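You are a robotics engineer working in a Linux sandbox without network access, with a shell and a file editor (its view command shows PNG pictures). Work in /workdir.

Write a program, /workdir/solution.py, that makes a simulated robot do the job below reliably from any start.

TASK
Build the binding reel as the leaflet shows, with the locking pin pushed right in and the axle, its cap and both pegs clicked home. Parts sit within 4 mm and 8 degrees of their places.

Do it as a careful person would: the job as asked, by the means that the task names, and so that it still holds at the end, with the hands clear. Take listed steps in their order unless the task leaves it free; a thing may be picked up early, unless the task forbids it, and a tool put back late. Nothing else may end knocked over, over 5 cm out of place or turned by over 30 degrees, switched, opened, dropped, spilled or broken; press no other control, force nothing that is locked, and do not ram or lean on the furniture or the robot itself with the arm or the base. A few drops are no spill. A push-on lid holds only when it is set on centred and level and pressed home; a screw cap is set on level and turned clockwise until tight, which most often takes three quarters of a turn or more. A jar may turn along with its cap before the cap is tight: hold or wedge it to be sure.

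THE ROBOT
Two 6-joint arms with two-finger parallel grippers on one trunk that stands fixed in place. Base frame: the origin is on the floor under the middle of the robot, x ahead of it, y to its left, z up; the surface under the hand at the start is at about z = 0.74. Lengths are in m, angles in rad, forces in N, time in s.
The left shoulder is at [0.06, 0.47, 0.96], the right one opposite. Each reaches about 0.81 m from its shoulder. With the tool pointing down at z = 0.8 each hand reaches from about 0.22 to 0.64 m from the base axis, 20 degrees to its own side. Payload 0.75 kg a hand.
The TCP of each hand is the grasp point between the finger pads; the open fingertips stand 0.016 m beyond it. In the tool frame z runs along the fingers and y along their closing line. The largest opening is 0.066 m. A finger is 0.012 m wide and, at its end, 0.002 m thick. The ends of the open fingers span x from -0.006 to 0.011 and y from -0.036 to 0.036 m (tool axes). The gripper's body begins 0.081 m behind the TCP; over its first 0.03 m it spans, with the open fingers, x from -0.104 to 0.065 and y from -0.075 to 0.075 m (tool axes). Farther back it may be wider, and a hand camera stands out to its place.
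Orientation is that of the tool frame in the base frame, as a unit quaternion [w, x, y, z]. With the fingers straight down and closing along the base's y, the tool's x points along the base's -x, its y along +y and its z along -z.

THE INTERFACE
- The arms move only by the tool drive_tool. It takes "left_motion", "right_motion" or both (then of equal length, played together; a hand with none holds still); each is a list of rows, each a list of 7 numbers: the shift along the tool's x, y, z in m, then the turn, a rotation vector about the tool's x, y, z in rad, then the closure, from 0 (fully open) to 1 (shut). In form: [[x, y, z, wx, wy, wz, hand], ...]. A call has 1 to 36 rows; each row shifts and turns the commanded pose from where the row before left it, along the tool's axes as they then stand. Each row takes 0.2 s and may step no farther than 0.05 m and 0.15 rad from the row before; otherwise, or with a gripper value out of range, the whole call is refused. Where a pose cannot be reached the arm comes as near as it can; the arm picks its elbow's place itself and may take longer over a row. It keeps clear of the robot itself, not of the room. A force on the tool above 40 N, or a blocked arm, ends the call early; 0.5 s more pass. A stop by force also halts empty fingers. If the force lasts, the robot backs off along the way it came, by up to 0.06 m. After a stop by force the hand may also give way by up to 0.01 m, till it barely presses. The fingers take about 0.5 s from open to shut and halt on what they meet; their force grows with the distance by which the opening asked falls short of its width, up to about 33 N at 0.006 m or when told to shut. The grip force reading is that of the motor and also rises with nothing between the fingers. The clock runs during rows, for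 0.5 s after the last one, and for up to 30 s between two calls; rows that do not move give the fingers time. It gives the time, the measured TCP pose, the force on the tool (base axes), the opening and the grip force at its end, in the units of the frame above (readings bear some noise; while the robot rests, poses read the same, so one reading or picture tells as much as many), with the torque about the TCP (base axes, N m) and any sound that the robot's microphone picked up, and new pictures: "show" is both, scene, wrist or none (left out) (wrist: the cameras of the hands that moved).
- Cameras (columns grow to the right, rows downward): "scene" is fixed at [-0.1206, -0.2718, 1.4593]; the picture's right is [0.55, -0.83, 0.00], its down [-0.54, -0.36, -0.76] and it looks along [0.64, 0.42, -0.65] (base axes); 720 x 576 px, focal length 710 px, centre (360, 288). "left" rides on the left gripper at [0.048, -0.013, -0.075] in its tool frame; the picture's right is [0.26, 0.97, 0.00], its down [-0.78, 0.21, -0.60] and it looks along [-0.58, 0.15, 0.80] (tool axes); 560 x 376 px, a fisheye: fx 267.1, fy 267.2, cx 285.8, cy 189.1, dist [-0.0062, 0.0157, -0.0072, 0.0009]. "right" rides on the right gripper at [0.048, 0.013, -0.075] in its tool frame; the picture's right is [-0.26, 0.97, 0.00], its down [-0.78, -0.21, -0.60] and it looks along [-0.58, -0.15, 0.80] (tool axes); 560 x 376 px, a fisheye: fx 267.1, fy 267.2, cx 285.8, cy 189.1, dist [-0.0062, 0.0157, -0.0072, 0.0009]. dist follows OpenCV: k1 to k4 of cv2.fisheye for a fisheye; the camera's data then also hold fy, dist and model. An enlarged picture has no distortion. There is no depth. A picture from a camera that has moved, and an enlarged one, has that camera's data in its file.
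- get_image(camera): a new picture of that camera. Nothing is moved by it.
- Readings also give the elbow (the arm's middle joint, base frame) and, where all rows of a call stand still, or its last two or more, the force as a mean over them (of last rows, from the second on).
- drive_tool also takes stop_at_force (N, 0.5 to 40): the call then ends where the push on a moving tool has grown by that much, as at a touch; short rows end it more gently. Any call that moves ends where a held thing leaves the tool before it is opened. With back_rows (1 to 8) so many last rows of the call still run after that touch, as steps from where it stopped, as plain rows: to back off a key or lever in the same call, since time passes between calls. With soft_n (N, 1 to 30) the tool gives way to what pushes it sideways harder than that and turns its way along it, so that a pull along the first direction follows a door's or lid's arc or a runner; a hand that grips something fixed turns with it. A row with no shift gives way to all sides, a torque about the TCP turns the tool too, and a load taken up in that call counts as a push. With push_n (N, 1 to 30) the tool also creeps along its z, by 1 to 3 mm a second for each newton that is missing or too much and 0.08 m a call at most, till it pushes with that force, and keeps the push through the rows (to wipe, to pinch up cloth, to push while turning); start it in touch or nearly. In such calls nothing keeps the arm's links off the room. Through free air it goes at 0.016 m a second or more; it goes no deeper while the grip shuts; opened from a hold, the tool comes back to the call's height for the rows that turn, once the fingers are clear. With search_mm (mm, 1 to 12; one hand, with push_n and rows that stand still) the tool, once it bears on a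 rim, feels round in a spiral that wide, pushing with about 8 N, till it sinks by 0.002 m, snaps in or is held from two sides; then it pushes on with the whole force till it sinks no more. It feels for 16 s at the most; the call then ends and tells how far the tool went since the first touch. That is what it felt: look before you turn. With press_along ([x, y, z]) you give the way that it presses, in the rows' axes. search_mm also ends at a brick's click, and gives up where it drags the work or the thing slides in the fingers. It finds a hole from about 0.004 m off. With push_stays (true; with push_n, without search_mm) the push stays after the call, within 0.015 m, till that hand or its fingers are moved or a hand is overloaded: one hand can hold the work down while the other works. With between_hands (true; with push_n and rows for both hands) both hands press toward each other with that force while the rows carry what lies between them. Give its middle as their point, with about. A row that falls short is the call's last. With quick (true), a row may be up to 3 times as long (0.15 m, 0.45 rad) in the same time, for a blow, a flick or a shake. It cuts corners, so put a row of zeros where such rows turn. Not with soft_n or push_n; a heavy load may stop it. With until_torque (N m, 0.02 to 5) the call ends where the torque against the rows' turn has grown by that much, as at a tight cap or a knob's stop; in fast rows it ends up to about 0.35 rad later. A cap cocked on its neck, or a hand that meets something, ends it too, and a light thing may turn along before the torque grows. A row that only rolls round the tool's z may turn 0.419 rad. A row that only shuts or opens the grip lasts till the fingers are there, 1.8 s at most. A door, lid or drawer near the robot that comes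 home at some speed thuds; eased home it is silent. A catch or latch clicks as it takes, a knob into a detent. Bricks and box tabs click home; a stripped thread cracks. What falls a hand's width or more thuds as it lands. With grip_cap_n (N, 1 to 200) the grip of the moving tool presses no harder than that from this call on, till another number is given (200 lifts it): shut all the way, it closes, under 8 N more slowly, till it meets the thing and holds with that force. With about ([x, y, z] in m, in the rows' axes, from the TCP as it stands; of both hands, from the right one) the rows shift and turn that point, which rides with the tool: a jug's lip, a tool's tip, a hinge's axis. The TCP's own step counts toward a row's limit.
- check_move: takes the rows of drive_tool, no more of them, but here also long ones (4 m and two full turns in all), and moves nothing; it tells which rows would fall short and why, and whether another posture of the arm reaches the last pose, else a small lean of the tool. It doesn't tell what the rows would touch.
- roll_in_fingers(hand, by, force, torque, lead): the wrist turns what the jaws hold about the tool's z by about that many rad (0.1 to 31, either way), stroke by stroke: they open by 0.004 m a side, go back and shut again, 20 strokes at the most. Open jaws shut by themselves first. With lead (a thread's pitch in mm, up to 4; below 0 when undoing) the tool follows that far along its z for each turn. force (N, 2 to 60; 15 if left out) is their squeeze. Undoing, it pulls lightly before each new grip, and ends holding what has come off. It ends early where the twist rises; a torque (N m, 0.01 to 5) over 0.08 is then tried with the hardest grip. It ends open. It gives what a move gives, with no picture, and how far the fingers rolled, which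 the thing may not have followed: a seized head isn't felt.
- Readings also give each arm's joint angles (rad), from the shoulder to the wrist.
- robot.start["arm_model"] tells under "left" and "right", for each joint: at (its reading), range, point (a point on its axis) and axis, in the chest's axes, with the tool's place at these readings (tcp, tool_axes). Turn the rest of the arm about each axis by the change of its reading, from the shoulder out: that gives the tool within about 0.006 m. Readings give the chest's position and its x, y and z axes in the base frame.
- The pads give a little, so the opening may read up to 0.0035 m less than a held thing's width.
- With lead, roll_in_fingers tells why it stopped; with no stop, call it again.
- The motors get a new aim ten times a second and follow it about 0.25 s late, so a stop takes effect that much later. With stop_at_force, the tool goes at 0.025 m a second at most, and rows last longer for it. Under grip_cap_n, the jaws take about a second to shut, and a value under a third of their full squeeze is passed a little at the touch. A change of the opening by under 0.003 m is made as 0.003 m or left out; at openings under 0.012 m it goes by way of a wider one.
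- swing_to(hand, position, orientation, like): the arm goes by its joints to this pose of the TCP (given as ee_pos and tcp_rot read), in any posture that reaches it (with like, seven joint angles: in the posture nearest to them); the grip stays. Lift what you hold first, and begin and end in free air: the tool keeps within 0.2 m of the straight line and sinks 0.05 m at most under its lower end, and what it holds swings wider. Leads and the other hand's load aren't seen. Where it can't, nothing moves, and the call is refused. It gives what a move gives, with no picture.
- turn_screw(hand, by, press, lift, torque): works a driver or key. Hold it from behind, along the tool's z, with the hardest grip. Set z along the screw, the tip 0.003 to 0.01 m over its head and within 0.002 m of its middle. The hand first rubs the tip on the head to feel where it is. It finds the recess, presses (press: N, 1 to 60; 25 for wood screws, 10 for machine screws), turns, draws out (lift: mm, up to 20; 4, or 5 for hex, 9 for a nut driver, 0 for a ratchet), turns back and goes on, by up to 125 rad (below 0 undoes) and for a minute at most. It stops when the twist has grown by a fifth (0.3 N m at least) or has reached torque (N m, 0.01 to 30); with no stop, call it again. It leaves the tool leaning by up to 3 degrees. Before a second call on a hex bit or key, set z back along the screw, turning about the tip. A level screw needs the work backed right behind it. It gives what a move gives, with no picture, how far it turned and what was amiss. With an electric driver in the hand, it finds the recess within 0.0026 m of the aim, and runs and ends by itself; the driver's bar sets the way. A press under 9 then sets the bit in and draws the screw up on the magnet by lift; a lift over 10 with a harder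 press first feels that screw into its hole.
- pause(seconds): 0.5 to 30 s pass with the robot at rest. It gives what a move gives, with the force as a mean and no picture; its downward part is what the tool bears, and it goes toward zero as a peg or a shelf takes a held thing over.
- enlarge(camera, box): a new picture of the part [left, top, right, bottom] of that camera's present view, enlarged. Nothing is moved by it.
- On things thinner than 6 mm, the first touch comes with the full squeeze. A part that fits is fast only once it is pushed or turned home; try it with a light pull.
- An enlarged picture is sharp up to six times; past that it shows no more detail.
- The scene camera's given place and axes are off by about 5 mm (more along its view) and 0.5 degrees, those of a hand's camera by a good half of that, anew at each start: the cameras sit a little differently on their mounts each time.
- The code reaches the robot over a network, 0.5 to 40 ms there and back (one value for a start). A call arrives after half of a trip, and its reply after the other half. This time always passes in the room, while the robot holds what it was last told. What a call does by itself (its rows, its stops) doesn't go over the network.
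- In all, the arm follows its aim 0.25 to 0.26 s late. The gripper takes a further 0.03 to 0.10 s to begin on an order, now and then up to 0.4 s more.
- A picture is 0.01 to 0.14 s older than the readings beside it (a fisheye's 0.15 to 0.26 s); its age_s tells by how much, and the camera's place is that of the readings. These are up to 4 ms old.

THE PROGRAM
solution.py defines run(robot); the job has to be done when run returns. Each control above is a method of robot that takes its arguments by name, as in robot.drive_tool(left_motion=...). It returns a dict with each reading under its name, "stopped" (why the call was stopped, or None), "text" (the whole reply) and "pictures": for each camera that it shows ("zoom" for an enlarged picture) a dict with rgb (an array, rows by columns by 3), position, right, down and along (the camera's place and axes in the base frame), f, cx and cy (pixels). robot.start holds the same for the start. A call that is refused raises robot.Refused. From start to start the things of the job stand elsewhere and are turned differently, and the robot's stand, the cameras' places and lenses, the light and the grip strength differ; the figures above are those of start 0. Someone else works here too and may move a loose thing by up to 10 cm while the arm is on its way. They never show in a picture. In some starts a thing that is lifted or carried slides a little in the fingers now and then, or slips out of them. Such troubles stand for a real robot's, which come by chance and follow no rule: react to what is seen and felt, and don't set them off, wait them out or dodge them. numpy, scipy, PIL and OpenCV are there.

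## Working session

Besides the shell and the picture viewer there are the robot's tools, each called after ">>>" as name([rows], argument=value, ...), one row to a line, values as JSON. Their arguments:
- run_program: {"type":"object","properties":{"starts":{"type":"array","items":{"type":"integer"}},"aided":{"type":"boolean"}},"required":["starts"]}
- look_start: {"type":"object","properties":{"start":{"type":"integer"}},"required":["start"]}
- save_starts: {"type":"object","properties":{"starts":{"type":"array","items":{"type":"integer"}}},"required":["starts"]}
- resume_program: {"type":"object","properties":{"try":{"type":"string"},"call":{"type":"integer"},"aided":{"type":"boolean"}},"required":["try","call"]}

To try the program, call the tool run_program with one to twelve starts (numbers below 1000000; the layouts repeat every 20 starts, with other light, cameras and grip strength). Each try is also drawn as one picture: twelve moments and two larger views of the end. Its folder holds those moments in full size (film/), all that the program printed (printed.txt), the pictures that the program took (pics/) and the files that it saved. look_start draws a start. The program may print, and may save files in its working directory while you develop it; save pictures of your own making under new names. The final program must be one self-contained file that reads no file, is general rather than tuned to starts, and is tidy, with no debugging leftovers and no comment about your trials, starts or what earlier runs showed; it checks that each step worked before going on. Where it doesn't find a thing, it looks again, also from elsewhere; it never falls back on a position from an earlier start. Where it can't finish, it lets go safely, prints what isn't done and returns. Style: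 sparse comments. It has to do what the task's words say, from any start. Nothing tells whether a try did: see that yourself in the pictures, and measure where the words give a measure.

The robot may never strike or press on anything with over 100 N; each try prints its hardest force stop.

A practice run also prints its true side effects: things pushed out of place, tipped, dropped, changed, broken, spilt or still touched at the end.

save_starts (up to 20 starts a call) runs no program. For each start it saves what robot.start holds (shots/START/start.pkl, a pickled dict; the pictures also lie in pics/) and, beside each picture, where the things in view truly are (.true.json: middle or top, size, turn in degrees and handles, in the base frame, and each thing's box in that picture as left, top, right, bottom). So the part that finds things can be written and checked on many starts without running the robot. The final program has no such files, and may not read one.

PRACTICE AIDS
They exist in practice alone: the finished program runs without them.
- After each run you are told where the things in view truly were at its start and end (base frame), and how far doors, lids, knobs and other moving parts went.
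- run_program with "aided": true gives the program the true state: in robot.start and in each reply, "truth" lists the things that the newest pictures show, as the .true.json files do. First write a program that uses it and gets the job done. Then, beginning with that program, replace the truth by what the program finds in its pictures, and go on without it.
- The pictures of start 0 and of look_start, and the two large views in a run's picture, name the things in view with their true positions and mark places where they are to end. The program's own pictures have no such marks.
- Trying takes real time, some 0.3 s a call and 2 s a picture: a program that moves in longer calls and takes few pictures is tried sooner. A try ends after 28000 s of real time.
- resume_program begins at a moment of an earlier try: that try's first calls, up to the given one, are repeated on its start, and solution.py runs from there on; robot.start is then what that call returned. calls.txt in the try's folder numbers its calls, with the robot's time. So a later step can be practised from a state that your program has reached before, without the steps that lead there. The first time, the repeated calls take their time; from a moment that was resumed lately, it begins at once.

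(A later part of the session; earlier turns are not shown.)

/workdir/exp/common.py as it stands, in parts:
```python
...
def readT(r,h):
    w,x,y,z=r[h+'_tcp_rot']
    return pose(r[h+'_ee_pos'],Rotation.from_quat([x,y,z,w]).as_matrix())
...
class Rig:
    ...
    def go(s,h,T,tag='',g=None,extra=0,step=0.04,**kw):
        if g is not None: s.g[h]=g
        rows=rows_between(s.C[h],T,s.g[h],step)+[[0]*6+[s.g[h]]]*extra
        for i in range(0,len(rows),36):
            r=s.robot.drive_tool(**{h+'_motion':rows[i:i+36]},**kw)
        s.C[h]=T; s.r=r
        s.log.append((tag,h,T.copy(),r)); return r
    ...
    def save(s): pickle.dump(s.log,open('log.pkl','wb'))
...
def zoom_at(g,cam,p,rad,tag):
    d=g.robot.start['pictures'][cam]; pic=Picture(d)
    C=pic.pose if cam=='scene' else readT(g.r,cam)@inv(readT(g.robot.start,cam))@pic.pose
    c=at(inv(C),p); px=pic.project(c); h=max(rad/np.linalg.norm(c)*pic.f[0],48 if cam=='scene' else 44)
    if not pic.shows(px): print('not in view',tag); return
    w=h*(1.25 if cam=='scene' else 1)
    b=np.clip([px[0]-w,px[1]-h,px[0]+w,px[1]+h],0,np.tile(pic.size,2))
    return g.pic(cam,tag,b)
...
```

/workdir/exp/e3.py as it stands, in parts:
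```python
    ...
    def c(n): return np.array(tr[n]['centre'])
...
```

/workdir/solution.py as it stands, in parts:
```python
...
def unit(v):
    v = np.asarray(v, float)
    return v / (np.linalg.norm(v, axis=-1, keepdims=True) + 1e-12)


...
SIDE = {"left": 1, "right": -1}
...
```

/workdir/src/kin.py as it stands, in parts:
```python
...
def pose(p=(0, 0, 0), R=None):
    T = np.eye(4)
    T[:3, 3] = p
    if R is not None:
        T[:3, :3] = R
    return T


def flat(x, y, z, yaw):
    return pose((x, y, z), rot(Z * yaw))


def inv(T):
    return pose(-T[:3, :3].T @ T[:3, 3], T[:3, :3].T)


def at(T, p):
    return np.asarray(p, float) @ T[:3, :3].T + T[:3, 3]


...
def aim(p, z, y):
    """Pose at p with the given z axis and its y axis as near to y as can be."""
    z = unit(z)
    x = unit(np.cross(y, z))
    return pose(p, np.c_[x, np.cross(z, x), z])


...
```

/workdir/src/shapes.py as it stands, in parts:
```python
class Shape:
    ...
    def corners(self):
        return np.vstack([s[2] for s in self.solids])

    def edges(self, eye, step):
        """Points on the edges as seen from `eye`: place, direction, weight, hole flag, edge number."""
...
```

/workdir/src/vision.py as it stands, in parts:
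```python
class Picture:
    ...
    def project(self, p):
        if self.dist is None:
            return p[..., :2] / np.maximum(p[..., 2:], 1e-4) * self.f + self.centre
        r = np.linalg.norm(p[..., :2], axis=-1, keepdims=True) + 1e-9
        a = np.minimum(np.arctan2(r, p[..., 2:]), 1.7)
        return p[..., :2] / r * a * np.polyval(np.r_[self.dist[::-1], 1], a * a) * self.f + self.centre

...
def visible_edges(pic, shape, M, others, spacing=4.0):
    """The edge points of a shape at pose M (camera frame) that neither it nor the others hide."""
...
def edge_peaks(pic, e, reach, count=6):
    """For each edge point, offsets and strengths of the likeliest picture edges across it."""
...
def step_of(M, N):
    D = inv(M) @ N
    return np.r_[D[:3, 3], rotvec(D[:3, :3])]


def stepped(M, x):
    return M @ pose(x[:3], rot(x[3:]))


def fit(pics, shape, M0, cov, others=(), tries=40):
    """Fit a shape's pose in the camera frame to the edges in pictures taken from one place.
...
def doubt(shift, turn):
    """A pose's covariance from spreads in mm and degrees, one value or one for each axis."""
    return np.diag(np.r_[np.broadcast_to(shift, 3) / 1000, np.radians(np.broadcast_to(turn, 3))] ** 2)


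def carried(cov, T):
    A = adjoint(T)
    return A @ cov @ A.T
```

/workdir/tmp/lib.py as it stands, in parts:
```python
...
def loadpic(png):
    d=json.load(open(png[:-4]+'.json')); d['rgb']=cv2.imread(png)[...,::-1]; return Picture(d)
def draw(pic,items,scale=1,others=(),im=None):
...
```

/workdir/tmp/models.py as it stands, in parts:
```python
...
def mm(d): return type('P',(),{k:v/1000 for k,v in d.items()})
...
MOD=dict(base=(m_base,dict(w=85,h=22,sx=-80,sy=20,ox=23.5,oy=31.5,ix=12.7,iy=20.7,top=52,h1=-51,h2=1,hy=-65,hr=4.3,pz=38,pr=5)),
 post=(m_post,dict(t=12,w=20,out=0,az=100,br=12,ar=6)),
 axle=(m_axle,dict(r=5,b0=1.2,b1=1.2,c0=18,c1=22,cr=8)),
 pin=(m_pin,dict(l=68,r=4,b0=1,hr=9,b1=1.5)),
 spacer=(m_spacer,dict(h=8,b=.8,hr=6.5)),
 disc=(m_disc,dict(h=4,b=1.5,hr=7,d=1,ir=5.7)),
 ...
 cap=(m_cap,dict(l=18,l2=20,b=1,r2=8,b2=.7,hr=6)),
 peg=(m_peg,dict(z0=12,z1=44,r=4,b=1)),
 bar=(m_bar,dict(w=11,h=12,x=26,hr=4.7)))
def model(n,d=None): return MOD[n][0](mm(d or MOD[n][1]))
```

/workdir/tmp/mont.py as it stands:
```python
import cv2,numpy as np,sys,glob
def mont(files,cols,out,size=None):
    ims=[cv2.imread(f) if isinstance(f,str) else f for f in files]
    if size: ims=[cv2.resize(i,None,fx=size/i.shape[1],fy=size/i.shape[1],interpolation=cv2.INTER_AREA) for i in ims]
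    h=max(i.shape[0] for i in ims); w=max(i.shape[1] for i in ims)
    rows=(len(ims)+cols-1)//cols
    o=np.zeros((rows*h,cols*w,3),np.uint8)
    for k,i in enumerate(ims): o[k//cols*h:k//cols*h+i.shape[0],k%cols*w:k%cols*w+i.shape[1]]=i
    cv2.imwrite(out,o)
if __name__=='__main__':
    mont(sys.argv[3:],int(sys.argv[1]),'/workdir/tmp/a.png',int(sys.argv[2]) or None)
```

View /workdir/tmp/a.png

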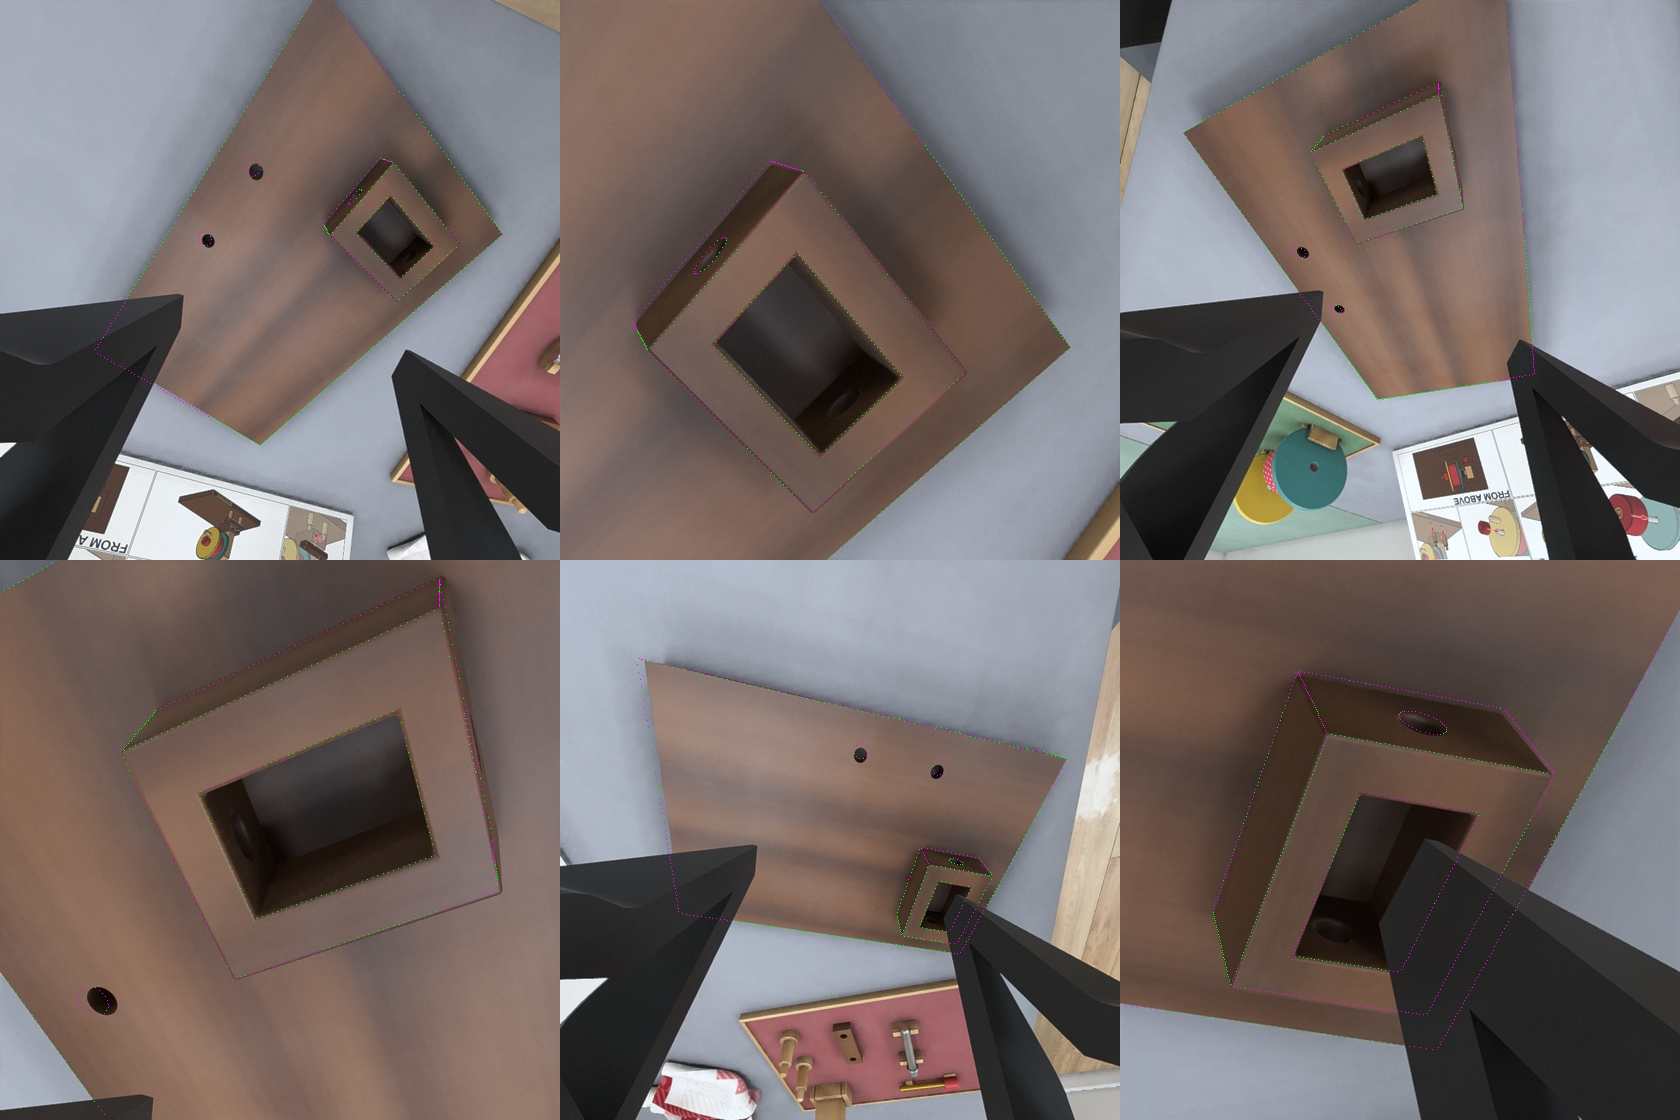

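```bash
cd /workdir; cat > tmp/dims.py <<'EOF'
from scipy.spatial import cKDTree
def fitdims(make,d,views,fixed=(),psig=1.5,others=None,its=((10,3),(8,2),(6,1.3),(4,1),(4,.8),(3,.6),(3,.6))):
    """views: list of [pics, M, cov(prior about initial M)]"""
    d=dict(d); d0=dict(d); keys=[k for k in d if k not in fixed]; K=len(keys); V=len(views); M0=[v[1] for v in views]
    for reach,width in its:
        sh=make(mm(d)); shs=[make(mm({**d,k:d[k]+1e-4})) for k in keys]
        rows=[]
        for vi,(pics,M,cov) in enumerate(views):
            for pic in pics:
                e=visible_edges(pic,sh,M,others[vi] if others else (),3.0)
                if len(e['p'])<4: continue
                eye=inv(M)[:3,3]; step=3.0*max(np.linalg.norm(eye-sh.corners().mean(0)),.05)/pic.f[0]
                P=sh.edges(eye,step)[0]; idx=cKDTree(P).query(e['p'])[1]
                A=np.zeros((len(idx),K+6*V))
                for j,s2 in enumerate(shs):
                    P2=s2.edges(eye,step)[0]
                    if len(P2)==len(P): A[:,j]=((P2-P)[idx]*e['J'][:,:3]).sum(1)/1e-4
                A[:,K+6*vi:K+6*vi+6]=e['J']
                o,s=edge_peaks(pic,e,reach,3)
                rows.append((A,o,s,e['weight']/np.sqrt(np.bincount(e['edge'])[e['edge']])))
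        A,o,s,w0=map(np.concatenate,zip(*rows))
        Pr=np.zeros((K+6*V,)*2); mean=np.zeros(K+6*V)
        Pr[:K,:K]=np.eye(K)/psig**2; mean[:K]=[d0[k]-d[k] for k in keys]
        for vi,v in enumerate(views):
            sl=slice(K+6*vi,K+6*vi+6); Pr[sl,sl]=np.linalg.inv(v[2]); mean[sl]=step_of(v[1],M0[vi])
        x=np.zeros(K+6*V)
        for _ in range(6):
            like=s*np.exp(-.5*((o-(A@x)[:,None])/width)**2); tot=like.sum(1)+.12
            w=like.sum(1)/tot*w0/width**2; pull=(like*o).sum(1)/tot*w0/width**2
            H=(A*w[:,None]).T@A+Pr; x=np.linalg.solve(H,A.T@pull+Pr@mean)
        for j,k in enumerate(keys): d[k]+=x[j]
        for vi,v in enumerate(views): v[1]=stepped(v[1],x[K+6*vi:K+6*vi+6])
    sd=np.sqrt(np.diag(np.linalg.inv(H)))[:K]
    print(' '.join(f'{k}={d[k]:.2f}({e:.2f})' for k,e in zip(keys,sd)), 'inl %.2f'%np.mean(like.max(1)>.15))
    return d
EOF
cat > tmp/f2.py <<'EOF'
exec(open('tmp/lib.py').read()); exec(open('tmp/models.py').read()); exec(open('exp/common.py').read()); exec(open('tmp/dims.py').read())
L=pickle.load(open('runs/006_start0/log.pkl','rb'))
views=[[[Picture(L[i][3]['pictures']['zoom']) for i in ii],M,doubt(5,3)] for ii,M in pickle.load(open('tmp/base_views.pkl','rb'))]
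pics=[loadpic(f'runs/003_start3/pics/{i:03d}_zoom.png') for i in (13,10)]+[loadpic('runs/003_start3/pics/000_scene.png')]
B=flat(.545,.229,.74,np.radians(104))
M,H,q,n=fit(pics,model('base'),inv(pics[0].pose)@B,doubt(8,1),tries=200); print(q)
views.append([pics,M,doubt(5,3)])
d=fitdims(m_base,MOD['base'][1],views)
d=fitdims(m_base,d,views)
for v in views: print(fit(v[0],model('base',d),v[1],doubt(1,.5))[2:])
mont([draw(pics[1],[(model('base',d),views[-1][1])]),draw(views[1][0][1],[(model('base',d),views[1][1])])],2,'tmp/a.png')
EOF
python3 tmp/f2.py
```

```text
0.6775585130793943
w=84.96(0.04) h=20.22(0.19) sx=-80.12(0.04) sy=22.07(0.03) ox=23.75(0.02) oy=31.70(0.02) ix=12.41(0.02) iy=20.50(0.02) top=49.74(0.19) h1=-49.98(0.05) h2=2.04(0.07) hy=-61.97(0.04) hr=4.23(0.02) pz=35.97(0.23) pr=4.74(0.08) inl 0.89
w=84.90(0.04) h=20.07(0.18) sx=-80.08(0.04) sy=22.08(0.03) ox=23.72(0.02) oy=31.67(0.02) ix=12.39(0.02) iy=20.49(0.02) top=49.53(0.19) h1=-50.03(0.05) h2=2.00(0.07) hy=-61.91(0.04) hr=4.23(0.02) pz=35.39(0.22) pr=5.06(0.07) inl 0.89
(0.9142404151052176, 1438)
(0.9007769291545957, 1642)
(0.7512030798845044, 1927)
(0.9351153265790043, 1489)
(0.9515132091021473, 2553)
```

View /workdir/tmp/a.png

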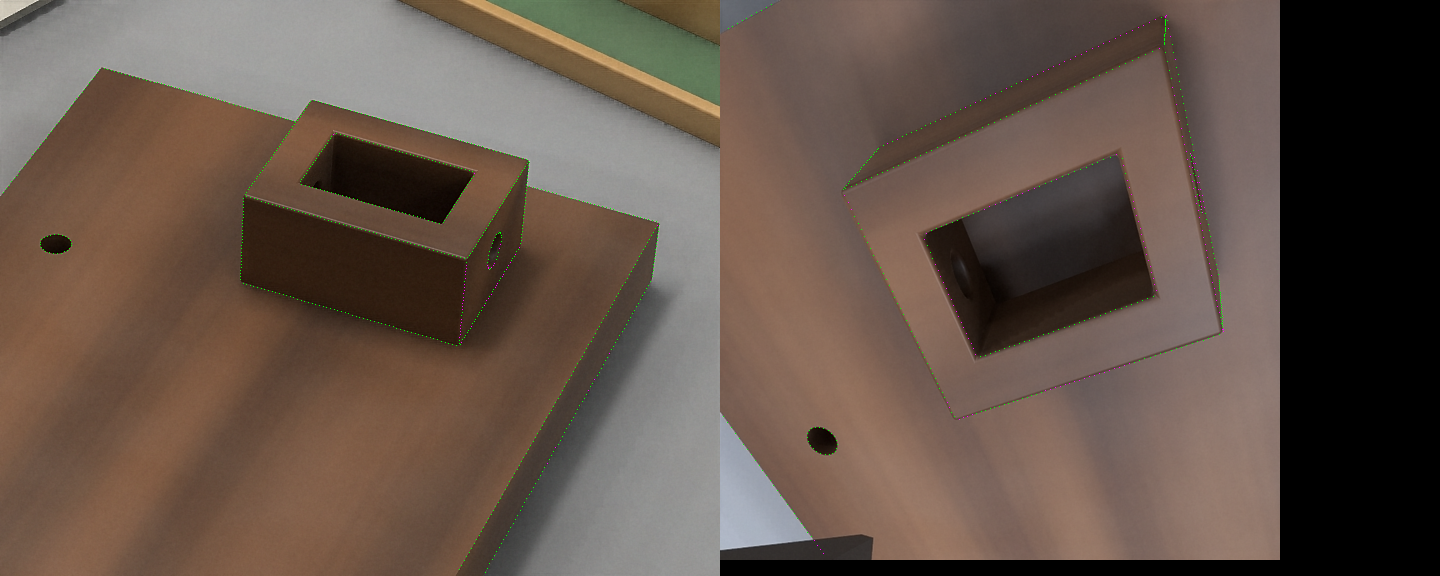

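```bash
cd /workdir; cat > tmp/f3.py <<'EOF'
exec(open('tmp/lib.py').read()); exec(open('tmp/models.py').read()); exec(open('exp/common.py').read()); exec(open('tmp/dims.py').read())
L=pickle.load(open('runs/006_start0/log.pkl','rb'))
rad=np.radians
def lying(c,yaw,z0=0):
    a=np.array([np.cos(rad(yaw)),np.sin(rad(yaw)),0]); return aim(np.array(c)-a*z0,a,Z)
P0=dict(post=flat(.579,.61,.748,rad(-96)),axle=lying((.449,.513,.765),-91,.052),pin=lying((.432,.616,.757),180,.043),spacer=lying((.421,-.079,.761),-85),
 disc=lying((.565,-.047,.803),-88),roll=lying((.567,-.114,.786),-85),cap=lying((.423,-.161,.762),-85,.01),peg=flat(.594,.46,.748,0),bar=flat(.524,.49,.748,rad(-90)))
P3=dict(post=flat(.577,.607,.748,rad(-101)),axle=lying((.439,.521,.765),-96,.052),pin=lying((.431,.625,.757),175,.043),spacer=lying((.412,-.056,.761),-87),
 disc=lying((.557,-.028,.803),-90),roll=lying((.557,-.095,.786),-87),cap=lying((.411,-.138,.762),-87,.01),peg=flat(.578,.456,.748,0),bar=flat(.511,.492,.748,rad(-95)))
V=dict(post=([57,62],[6]),axle=([33,39,46],[8]),pin=([40,45],[9]),spacer=([69,77,83],[12]),disc=([68,96,103],[11]),roll=([95,102],[]),cap=([70,76,82],[12]),peg=([51,63],[7]),bar=([34,52],[7]))
ims=[]
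for n in sys.argv[1:]:
    sh=model(n); views=[]
    for i in V[n][0]:
        pic=Picture(L[i][3]['pictures']['zoom']); T=readT(L[i][2],L[i][1]); W=T@pose((0,0,-.12))
        cov=carried(doubt(7,2),inv(P0[n])@W)+doubt(1,.5)
        M,H,q,k=fit([pic],sh,inv(pic.pose)@P0[n],cov,tries=400); views.append([[pic],M,doubt(5,2)]); print(n,i,round(q,2),end='; ')
    for i in V[n][1]:
        pic=loadpic(f'runs/003_start3/pics/{i:03d}_zoom.png')
        M,H,q,k=fit([pic],sh,inv(pic.pose)@P3[n],doubt(6,.7),tries=400); views.append([[pic],M,doubt(3,.7)]); print(n,'s',i,round(q,2),end='; ')
    print()
    d=fitdims(MOD[n][0],MOD[n][1],views,its=((14,4),(10,3),(8,2),(6,1.3),(4,1),(4,.8),(3,.6),(3,.6)))
    sh=model(n,d)
    for v in views:
        pic=v[0][0]; im=draw(pic,[(sh,v[1])]); px=pic.project(at(v[1],sh.corners())); c=(px.min(0)+px.max(0))/2; h=(px.max(0)-px.min(0)).max()/2+15
        A=np.array([[200/h,0,200-c[0]*200/h],[0,200/h,200-c[1]*200/h]]); ims.append(cv2.warpAffine(im,A,(400,400),flags=cv2.INTER_LINEAR))
mont(ims,4,'tmp/a.png')
EOF
python3 tmp/f3.py post axle pin peg bar
```

```text
post 57 0.71; post 62 0.73; post s 6 0.8; 
t=11.94(0.05) w=19.97(0.11) out=0.19(0.09) az=100.39(0.16) br=13.05(0.09) ar=5.39(0.09) inl 0.87
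axle 33 0.67; axle 39 0.65; axle 46 0.69; axle s 8 0.72; 
r=4.94(0.02) b0=1.38(0.05) b1=1.81(0.07) c0=16.15(0.07) c1=20.70(0.07) cr=7.90(0.04) inl 0.80
pin 40 0.72; pin 45 0.79; pin s 9 0.7; 
l=68.36(0.05) r=3.98(0.02) b0=1.51(0.12) hr=9.08(0.03) b1=0.03(0.04) inl 0.84
peg 51 0.74; peg 63 0.77; peg s 7 0.69; 
z0=12.00(1.50) z1=42.92(0.09) r=3.99(0.02) b=-0.02(0.03) inl 0.91
bar 34 0.88; bar 52 0.88; bar s 7 0.99; 
w=10.81(0.04) h=11.68(0.12) x=26.10(0.03) hr=4.62(0.02) inl 0.98
```

View /workdir/tmp/a.png

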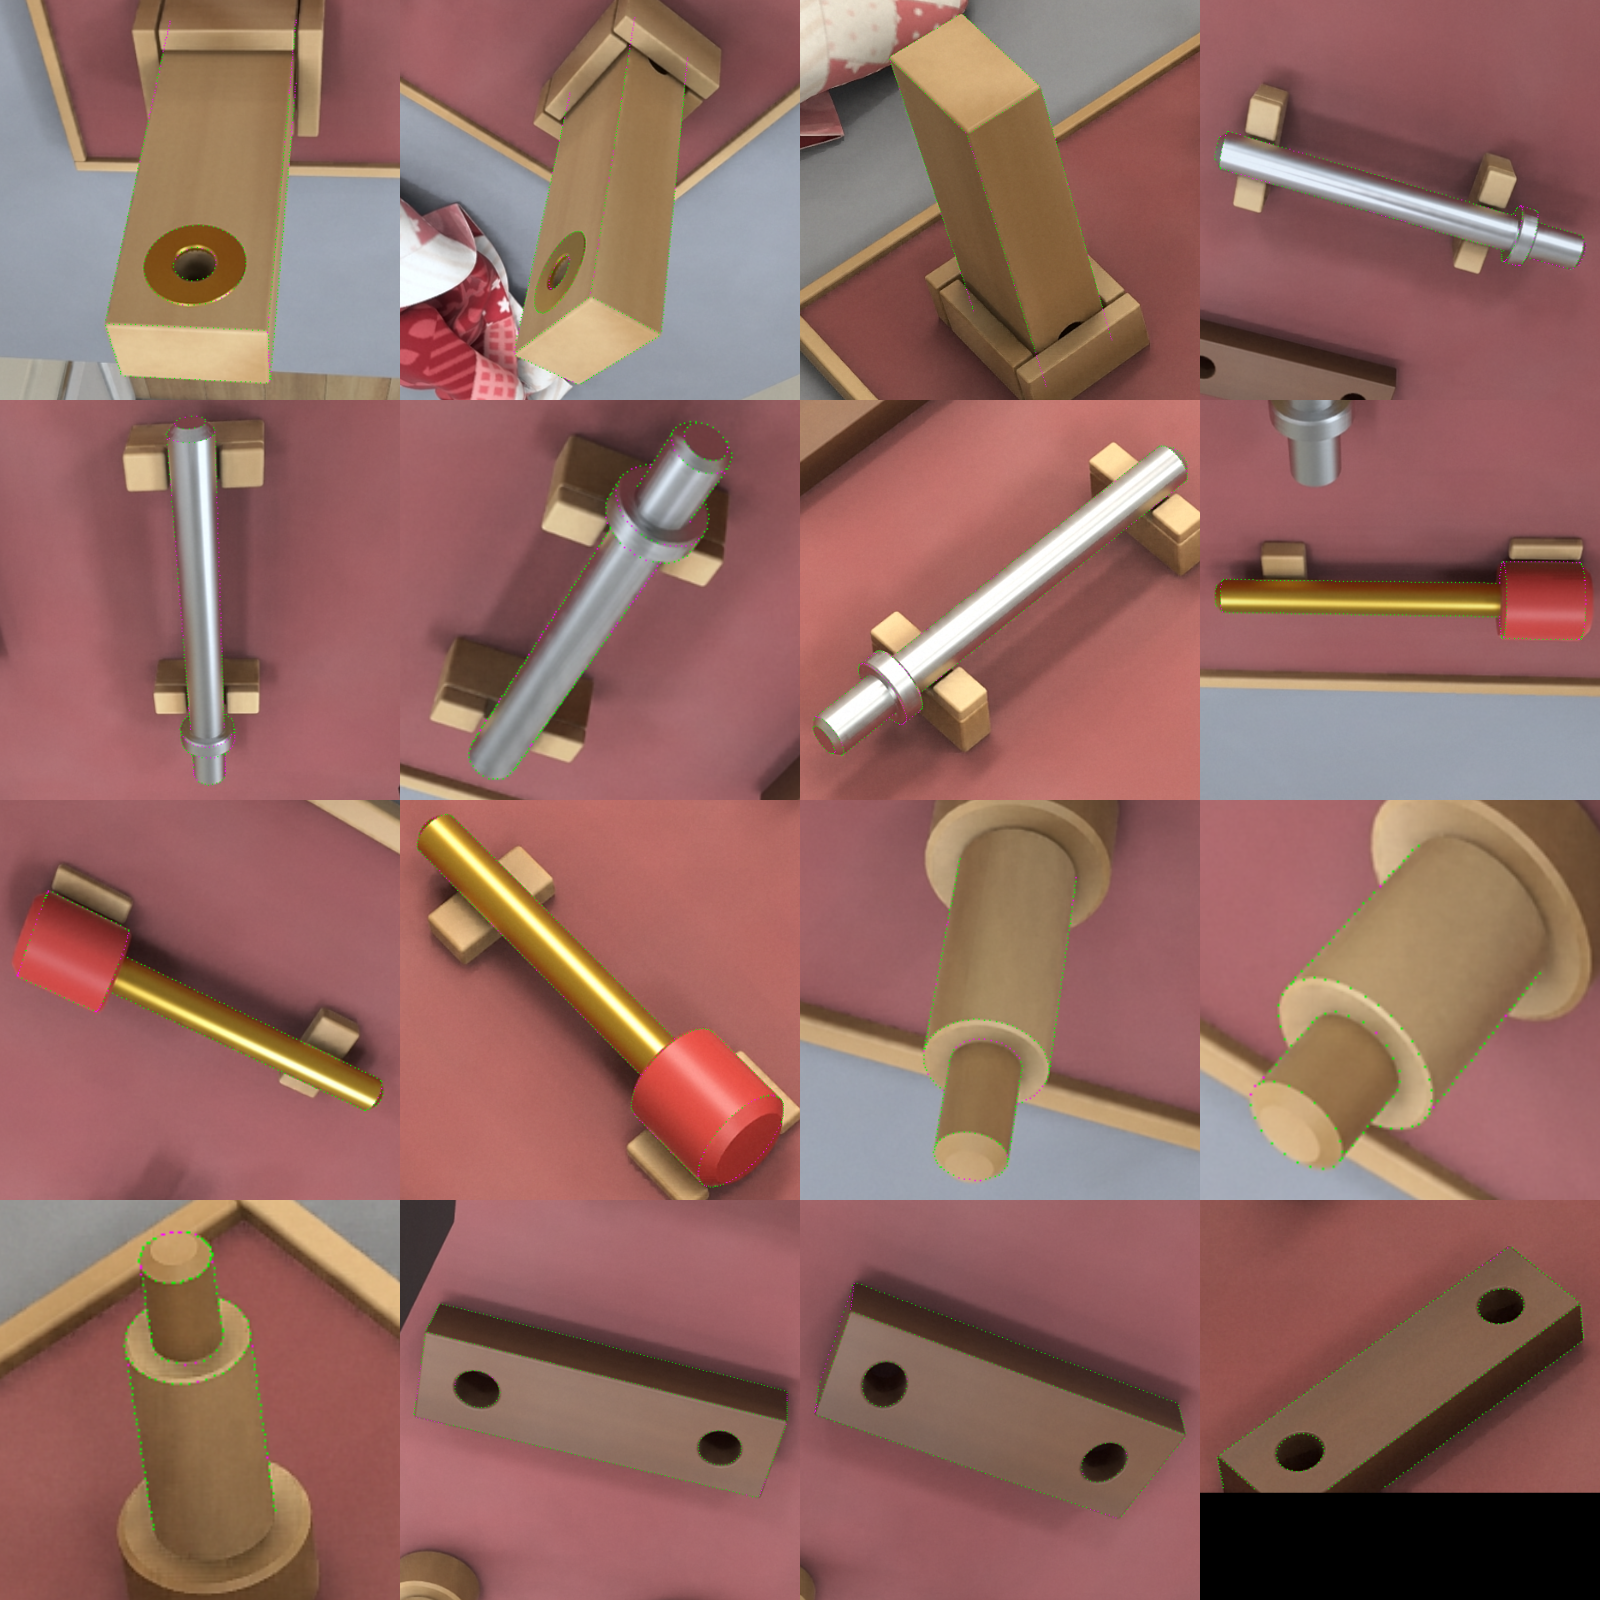

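```bash
cd /workdir; sed -i "s/peg=(m_peg,dict(z0=12,z1=44,r=4,b=1))/peg=(m_peg,dict(z0=12,z1=42,r=4,b=1.6))/; s/hr=9,b1=1.5/hr=9,b1=2.5/" tmp/models.py; python3 tmp/f3.py peg pin | grep inl; python3 tmp/f3.py spacer disc roll cap; python3 -c "
import cv2
i=cv2.imread('tmp/a.png'); cv2.imwrite('tmp/a.png',cv2.resize(i,None,fx=.8,fy=.8,interpolation=cv2.INTER_AREA))"
```

```text
z0=12.00(1.50) z1=41.59(0.10) r=3.99(0.02) b=1.40(0.04) inl 0.91
l=66.69(0.06) r=3.88(0.02) b0=1.37(0.12) hr=8.95(0.03) b1=2.00(0.04) inl 0.89
spacer 69 0.78; spacer 77 0.18; spacer 83 0.28; spacer s 12 0.78; 
h=7.64(0.03) b=0.08(0.02) hr=6.94(0.03) inl 0.61
disc 68 0.82; disc 96 0.54; disc 103 0.41; disc s 11 0.8; 
h=4.14(0.03) b=0.05(0.03) hr=6.82(0.06) d=1.00(1.50) ir=5.70(1.50) inl 0.63
roll 95 0.32; roll 102 0.31; 
h=15.83(0.03) hr=7.39(0.15) cr=13.80(0.13) inl 0.55
cap 70 0.75; cap 76 0.17; cap 82 0.25; cap s 12 0.73; 
l=16.68(0.05) l2=18.55(0.05) b=0.03(0.02) r2=6.88(0.02) b2=0.02(0.03) hr=6.53(0.06) inl 0.52
```

View /workdir/tmp/a.png

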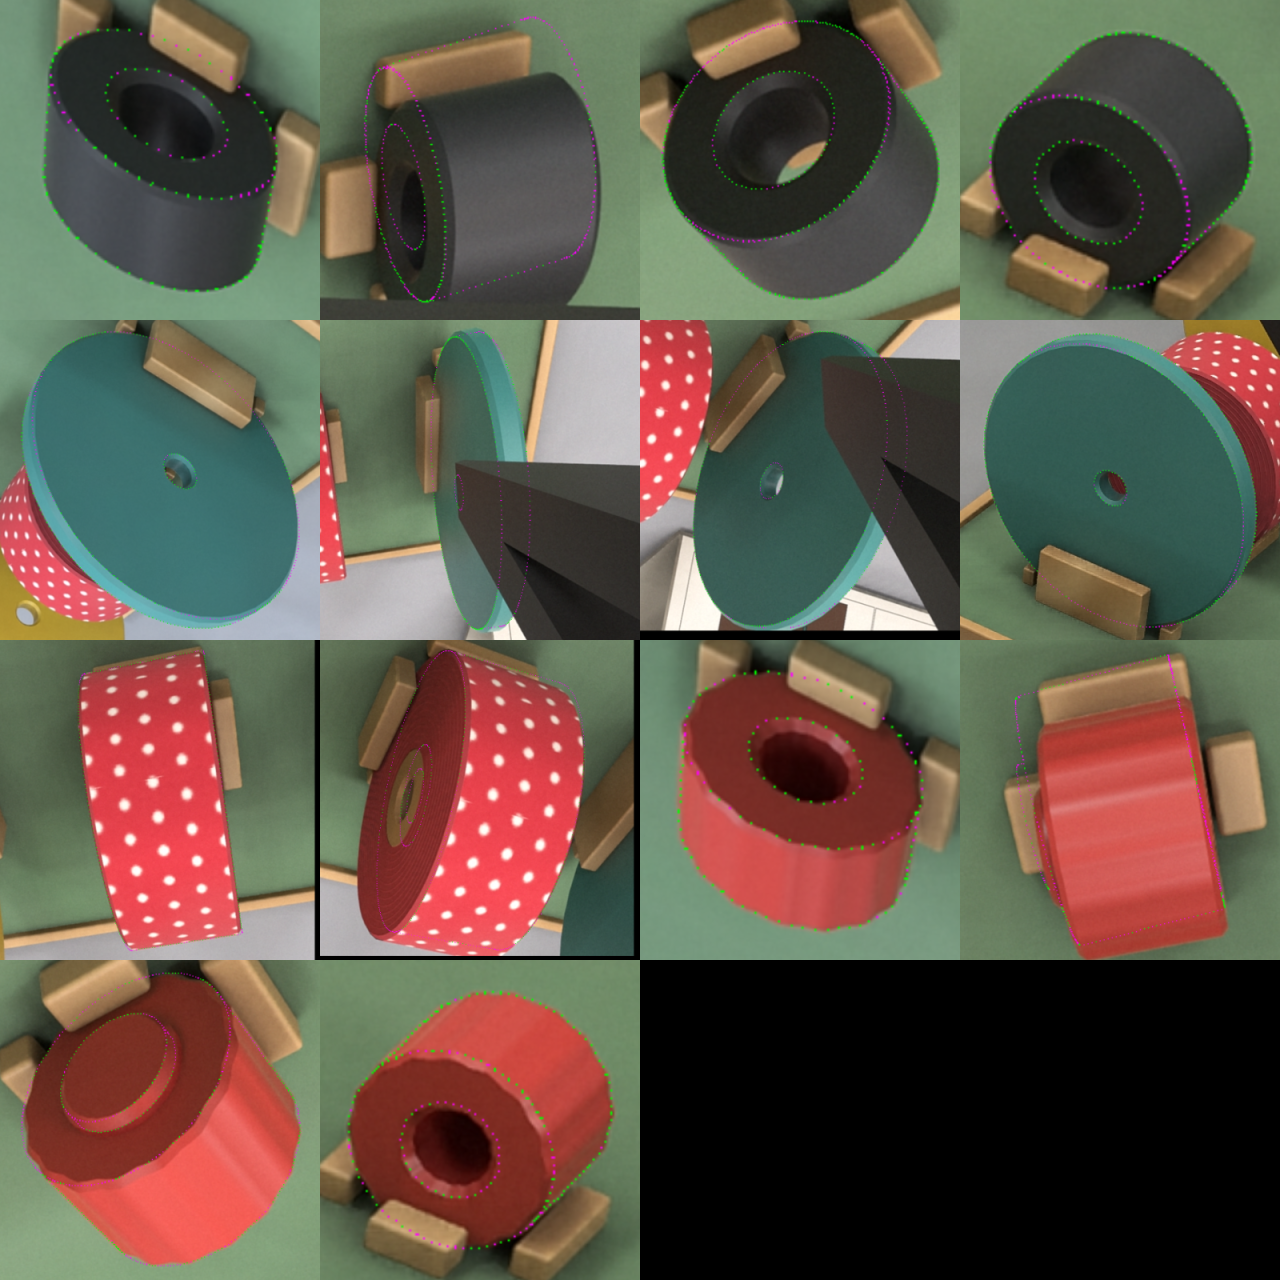

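```bash
cd /workdir
cat > exp/e4.py <<'EOF'
def run(robot):
    g=Rig(robot)
    g.go('right',aim((0.33,-0.3,1.0),-Z,Y))
    g.go('left',aim((0.33,0.2,1.0),-Z,Y))
    for h in SIDE:
        for c in (0,0.5,0.88):
            g.go(h,g.C[h],g=c,extra=4)
            g.pic(h,f'f{c}',[110,60,460,340])
        g.go(h,g.C[h],g=0,extra=1)
    if abs(robot.start['pictures']['scene']['position'][1]-0.8538)<1e-3:
        P=np.array([0.48,0.25,0.95]); d=unit(P-robot.start['pictures']['scene']['position'])
        for k,(z,y) in enumerate([(-Z,np.array([.63,-.78,0])),(-Z,np.array([.78,.63,0])),(unit([.78,.63,-.1]),Z),(unit([.78,.63,-.1]),np.array([-.63,.78,0]))][:2]):
            T=aim(P,z,y if k else -y); g.go('left',T,extra=2); zoom_at(g,'scene',at(T,(0,0,-.09)),.14,'hand')
    g.save()
EOF
cat src/{kin,shapes,colours,vision}.py exp/common.py exp/e4.py > solution.py
```

```text
(no output)
```

>>> run_program(starts=[3,0,4,5,9,12], aided=true)

```text
start 3: the program ran to its end; ended at 22 s after 20 calls; force stops 0; side effects: none; picture: runs/007_start3/film.png
truly, at the start (base frame, m): reel base middle [0.545, 0.229, 0.766], turned 104.0 degrees; reel post middle [0.577, 0.607, 0.808], turned -101.0 degrees; locking pin middle [0.431, 0.625, 0.757], turned -95.0 degrees; spacer middle [0.412, -0.056, 0.761], turned -163.0 degrees; plain disc middle [0.557, -0.028, 0.803], turned -166.0 degrees; binding roll middle [0.557, -0.095, 0.786], turned -163.0 degrees; crank disc middle [0.556, -0.176, 0.803], turned 90.0 degrees; guide bar middle [0.511, 0.492, 0.754], turned -95.0 degrees; reel axle middle [0.439, 0.521, 0.765], turned -96.0 degrees; axle cap middle [0.411, -0.138, 0.762], turned 93.0 degrees; guide peg middle [0.584, 0.516, 0.776],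 turned -95.0 degrees; guide peg middle [0.578, 0.456, 0.776], turned -95.0 degrees; green parts tray middle [0.482, -0.108, 0.755], turned -90.0 degrees
truly, at the end (base frame, m): reel base middle [0.545, 0.229, 0.766], turned 104.0 degrees; reel post middle [0.577, 0.607, 0.808], turned -101.0 degrees; locking pin middle [0.431, 0.625, 0.757], turned -95.0 degrees; spacer middle [0.412, -0.056, 0.761], turned -163.0 degrees; plain disc middle [0.557, -0.028, 0.803], turned -166.0 degrees; binding roll middle [0.557, -0.095, 0.786], turned -163.0 degrees; crank disc middle [0.556, -0.176, 0.803], turned 90.0 degrees; guide bar middle [0.511, 0.492, 0.754], turned -95.0 degrees; reel axle middle [0.439, 0.521, 0.765], turned -96.0 degrees; axle cap middle [0.411, -0.138, 0.762], turned 93.0 degrees; guide peg middle [0.584, 0.516, 0.776], turned -95.0 degrees; guide peg middle [0.578, 0.456, 0.776], turned -95.0 degrees; green parts tray middle [0.482, -0.108, 0.755], turned -90.0 degrees; binding reel leaflet middle [0.827, 0.244, 0.873], turned -97.0 degrees; red parts tray middle [0.486, 0.545, 0.754], turned -95.0 degrees

start 0: the program ran to its end; ended at 15 s after 16 calls; force stops 0; side effects: none; picture: runs/007_start0/film.png
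truly, at the start (base frame, m): reel base middle [0.465, 0.23, 0.766], turned -24.0 degrees; reel post middle [0.579, 0.61, 0.808], turned -96.0 degrees; locking pin middle [0.432, 0.616, 0.757], turned -90.0 degrees; spacer middle [0.421, -0.079, 0.761], turned -161.0 degrees; plain disc middle [0.565, -0.047, 0.803], turned -164.0 degrees; binding roll middle [0.567, -0.114, 0.786], turned -161.0 degrees; crank disc middle [0.569, -0.195, 0.803], turned 92.0 degrees; guide bar middle [0.524, 0.49, 0.754], turned -90.0 degrees; reel axle middle [0.449, 0.513, 0.765], turned -91.0 degrees; axle cap middle [0.423, -0.161, 0.762], turned 95.0 degrees; guide peg middle [0.594, 0.52, 0.776], turned -90.0 degrees; guide peg middle [0.594, 0.46, 0.776], turned -90.0 degrees; green parts tray middle [0.492, -0.13, 0.755], turned -89.0 degrees
truly, at the end (base frame, m): reel base middle [0.465, 0.23, 0.766], turned -24.0 degrees; reel post middle [0.579, 0.61, 0.808], turned -96.0 degrees; locking pin middle [0.432, 0.616, 0.757], turned -90.0 degrees; spacer middle [0.421, -0.079, 0.761], turned -161.0 degrees; plain disc middle [0.565, -0.047, 0.803], turned -164.0 degrees; binding roll middle [0.567, -0.114, 0.786], turned -161.0 degrees; crank disc middle [0.569, -0.195, 0.803], turned 92.0 degrees; guide bar middle [0.524, 0.49, 0.754], turned -90.0 degrees; reel axle middle [0.449, 0.513, 0.765], turned -91.0 degrees; axle cap middle [0.423, -0.161, 0.762], turned 95.0 degrees; guide peg middle [0.594, 0.46, 0.776], turned -90.0 degrees; green parts tray middle [0.492, -0.13, 0.755], turned -89.0 degrees

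start 4: the program ran to its end; ended at 15 s after 16 calls; force stops 0; side effects: none; picture: runs/007_start4/film.png
truly, at the start (base frame, m): reel base middle [0.451, 0.225, 0.766], turned -58.0 degrees; reel post middle [0.579, 0.61, 0.808], turned -96.0 degrees; locking pin middle [0.432, 0.615, 0.757], turned -90.0 degrees; spacer middle [0.415, -0.053, 0.761], turned -162.0 degrees; plain disc middle [0.559, -0.021, 0.803], turned -165.0 degrees; binding roll middle [0.561, -0.088, 0.786], turned -162.0 degrees; crank disc middle [0.562, -0.169, 0.803], turned 91.0 degrees; guide bar middle [0.524, 0.49, 0.754], turned -90.0 degrees; reel axle middle [0.449, 0.512, 0.765], turned -91.0 degrees; axle cap middle [0.416, -0.135, 0.762], turned 94.0 degrees; guide peg middle [0.594, 0.52, 0.776], turned -90.0 degrees; guide peg middle [0.594, 0.46, 0.776], turned -90.0 degrees; green parts tray middle [0.486, -0.104, 0.755], turned -89.0 degrees
truly, at the end (base frame, m): reel base middle [0.451, 0.225, 0.766], turned -58.0 degrees; reel post middle [0.579, 0.61, 0.808], turned -96.0 degrees; locking pin middle [0.432, 0.615, 0.757], turned -90.0 degrees; spacer middle [0.415, -0.053, 0.761], turned -162.0 degrees; plain disc middle [0.559, -0.021, 0.803], turned -165.0 degrees; binding roll middle [0.561, -0.088, 0.786], turned -162.0 degrees; crank disc middle [0.562, -0.169, 0.803], turned 91.0 degrees; guide bar middle [0.524, 0.49, 0.754], turned -90.0 degrees; reel axle middle [0.449, 0.512, 0.765], turned -91.0 degrees; axle cap middle [0.416, -0.135, 0.762], turned 94.0 degrees; guide peg middle [0.594, 0.52, 0.776], turned -90.0 degrees; guide peg middle [0.594, 0.46, 0.776], turned -90.0 degrees; green parts tray middle [0.486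, -0.104, 0.755], turned -89.0 degrees

start 5: the program ran to its end; ended at 15 s after 16 calls; force stops 0; side effects: none; picture: runs/007_start5/film.png
truly, at the start (base frame, m): reel base middle [0.506, 0.109, 0.766], turned 45.0 degrees; reel post middle [0.58, 0.513, 0.808], turned -99.0 degrees; locking pin middle [0.434, 0.527, 0.757], turned -93.0 degrees; spacer middle [0.424, -0.138, 0.761], turned -163.0 degrees; plain disc middle [0.569, -0.109, 0.803], turned -166.0 degrees; binding roll middle [0.569, -0.176, 0.786], turned -163.0 degrees; crank disc middle [0.569, -0.257, 0.803], turned 90.0 degrees; guide bar middle [0.513, 0.421, 0.754], turned -129.0 degrees; reel axle middle [0.445, 0.423, 0.765], turned -94.0 degrees; axle cap middle [0.424, -0.22, 0.762], turned 93.0 degrees; guide peg middle [0.59, 0.422, 0.776], turned -93.0 degrees; guide peg middle [0.587, 0.363, 0.776], turned -93.0 degrees; green parts tray middle [0.494, -0.19, 0.755], turned -90.0 degrees
truly, at the end (base frame, m): reel base middle [0.506, 0.109, 0.766], turned 45.0 degrees; reel post middle [0.58, 0.513, 0.808], turned -99.0 degrees; locking pin middle [0.434, 0.527, 0.757], turned -93.0 degrees; spacer middle [0.424, -0.138, 0.761], turned -163.0 degrees; plain disc middle [0.569, -0.109, 0.803], turned -166.0 degrees; binding roll middle [0.569, -0.176, 0.786], turned -163.0 degrees; crank disc middle [0.569, -0.257, 0.803], turned 90.0 degrees; guide bar middle [0.513, 0.421, 0.754], turned -129.0 degrees; reel axle middle [0.445, 0.423, 0.765], turned -94.0 degrees; axle cap middle [0.424, -0.22, 0.762], turned 93.0 degrees; guide peg middle [0.59, 0.422, 0.776], turned -93.0 degrees; guide peg middle [0.587, 0.363, 0.776], turned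 -93.0 degrees; green parts tray middle [0.494, -0.19, 0.755], turned -90.0 degrees; red parts tray middle [0.492, 0.448, 0.754], turned -93.0 degrees

start 9: the program ran to its end; ended at 16 s after 16 calls; force stops 0; side effects: none; picture: runs/007_start9/film.png
truly, at the start (base frame, m): reel base middle [0.434, 0.262, 0.766], turned -86.0 degrees; reel post middle [0.529, 0.66, 0.808], turned -96.0 degrees; locking pin middle [0.382, 0.665, 0.757], turned -90.0 degrees; spacer middle [0.372, 0.011, 0.761], turned -164.0 degrees; plain disc middle [0.517, 0.038, 0.803], turned -167.0 degrees; binding roll middle [0.516, -0.029, 0.786], turned -164.0 degrees; crank disc middle [0.515, -0.11, 0.803], turned 89.0 degrees; guide bar middle [0.474, 0.588, 0.754], turned -99.0 degrees; reel axle middle [0.399, 0.562, 0.765], turned -91.0 degrees; axle cap middle [0.37, -0.071, 0.762], turned 92.0 degrees; guide peg middle [0.544, 0.57, 0.776], turned -90.0 degrees; guide peg middle [0.544, 0.51, 0.776], turned -90.0 degrees; green parts tray middle [0.441, -0.042, 0.755], turned -91.0 degrees; binding reel leaflet middle [0.748, 0.219, 0.873], turned -81.0 degrees
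truly, at the end (base frame, m): reel base middle [0.434, 0.262, 0.766], turned -86.0 degrees; reel post middle [0.529, 0.66, 0.808], turned -96.0 degrees; locking pin middle [0.382, 0.665, 0.757], turned -90.0 degrees; spacer middle [0.372, 0.011, 0.761], turned -164.0 degrees; plain disc middle [0.517, 0.038, 0.803], turned -167.0 degrees; binding roll middle [0.516, -0.029, 0.786], turned -164.0 degrees; crank disc middle [0.515, -0.11, 0.803], turned 89.0 degrees; guide bar middle [0.474, 0.588, 0.754], turned -99.0 degrees; reel axle middle [0.399, 0.562, 0.765], turned -91.0 degrees; axle cap middle [0.37, -0.071, 0.762], turned 92.0 degrees; guide peg middle [0.544, 0.57, 0.776], turned -90.0 degrees; guide peg middle [0.544, 0.51, 0.776], turned -90.0 degrees; green parts tray middle [0.441, -0.042, 0.755], turned -91.0 degrees

start 12: the program ran to its end; ended at 16 s after 16 calls; force stops 0; side effects: none; picture: runs/007_start12/film.png
truly, at the start (base frame, m): reel base middle [0.483, 0.308, 0.766], turned -94.0 degrees; reel post middle [0.579, 0.66, 0.808], turned -96.0 degrees; locking pin middle [0.432, 0.665, 0.757], turned -90.0 degrees; spacer middle [0.416, 0.02, 0.761], turned -161.0 degrees; plain disc middle [0.56, 0.055, 0.803], turned -163.0 degrees; binding roll middle [0.563, -0.012, 0.786], turned -161.0 degrees; crank disc middle [0.566, -0.093, 0.803], turned 93.0 degrees; guide bar middle [0.522, 0.561, 0.754], turned -105.0 degrees; reel axle middle [0.449, 0.562, 0.765], turned -91.0 degrees; axle cap middle [0.419, -0.062, 0.762], turned 95.0 degrees; guide peg middle [0.594, 0.57, 0.776], turned -90.0 degrees; guide peg middle [0.594, 0.51, 0.776], turned -90.0 degrees; green parts tray middle [0.488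, -0.029, 0.755], turned -88.0 degrees; red parts tray middle [0.494, 0.59, 0.754], turned -90.0 degrees
truly, at the end (base frame, m): reel base middle [0.483, 0.308, 0.766], turned -94.0 degrees; reel post middle [0.579, 0.66, 0.808], turned -96.0 degrees; locking pin middle [0.432, 0.665, 0.757], turned -90.0 degrees; spacer middle [0.416, 0.02, 0.761], turned -161.0 degrees; plain disc middle [0.56, 0.055, 0.803], turned -163.0 degrees; binding roll middle [0.563, -0.012, 0.786], turned -161.0 degrees; crank disc middle [0.566, -0.093, 0.803], turned 93.0 degrees; guide bar middle [0.522, 0.561, 0.754], turned -105.0 degrees; reel axle middle [0.449, 0.562, 0.765], turned -91.0 degrees; axle cap middle [0.419, -0.062, 0.762], turned 95.0 degrees; guide peg middle [0.594, 0.57, 0.776], turned -90.0 degrees; guide peg middle [0.594, 0.51, 0.776], turned -90.0 degrees; green parts tray middle [0.488, -0.029, 0.755], turned -88.0 degrees
```

```bash
cd /workdir; python3 -c "
exec(open('tmp/lib.py').read())
L=pickle.load(open('runs/007_start3/log.pkl','rb'))
ims=[];sc=[]
for i,(tag,h,r0,r) in enumerate(L):
    if 'zoom' in r.get('pictures',{}):
        im=r['pictures']['zoom']['rgb'][...,::-1].copy(); im=(255*(im/255.)**.6).astype(np.uint8)
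        print(i,tag,h,r0[h+'_finger_gap'] if h!='scene' else '')
        (sc if h=='scene' else ims).append(im)
mont([cv2.resize(i[100:],None,fx=1.3,fy=1.3) for i in ims[:2]]+sc,2,'tmp/a.png')
"
```

```text
3 f0 left 0.0659
5 f0.5 left 0.0329
7 f0.88 left 0.0081
10 f0 right 0.0659
12 f0.5 right 0.0329
14 f0.88 right 0.0081
17 hand scene 
19 hand scene 
```

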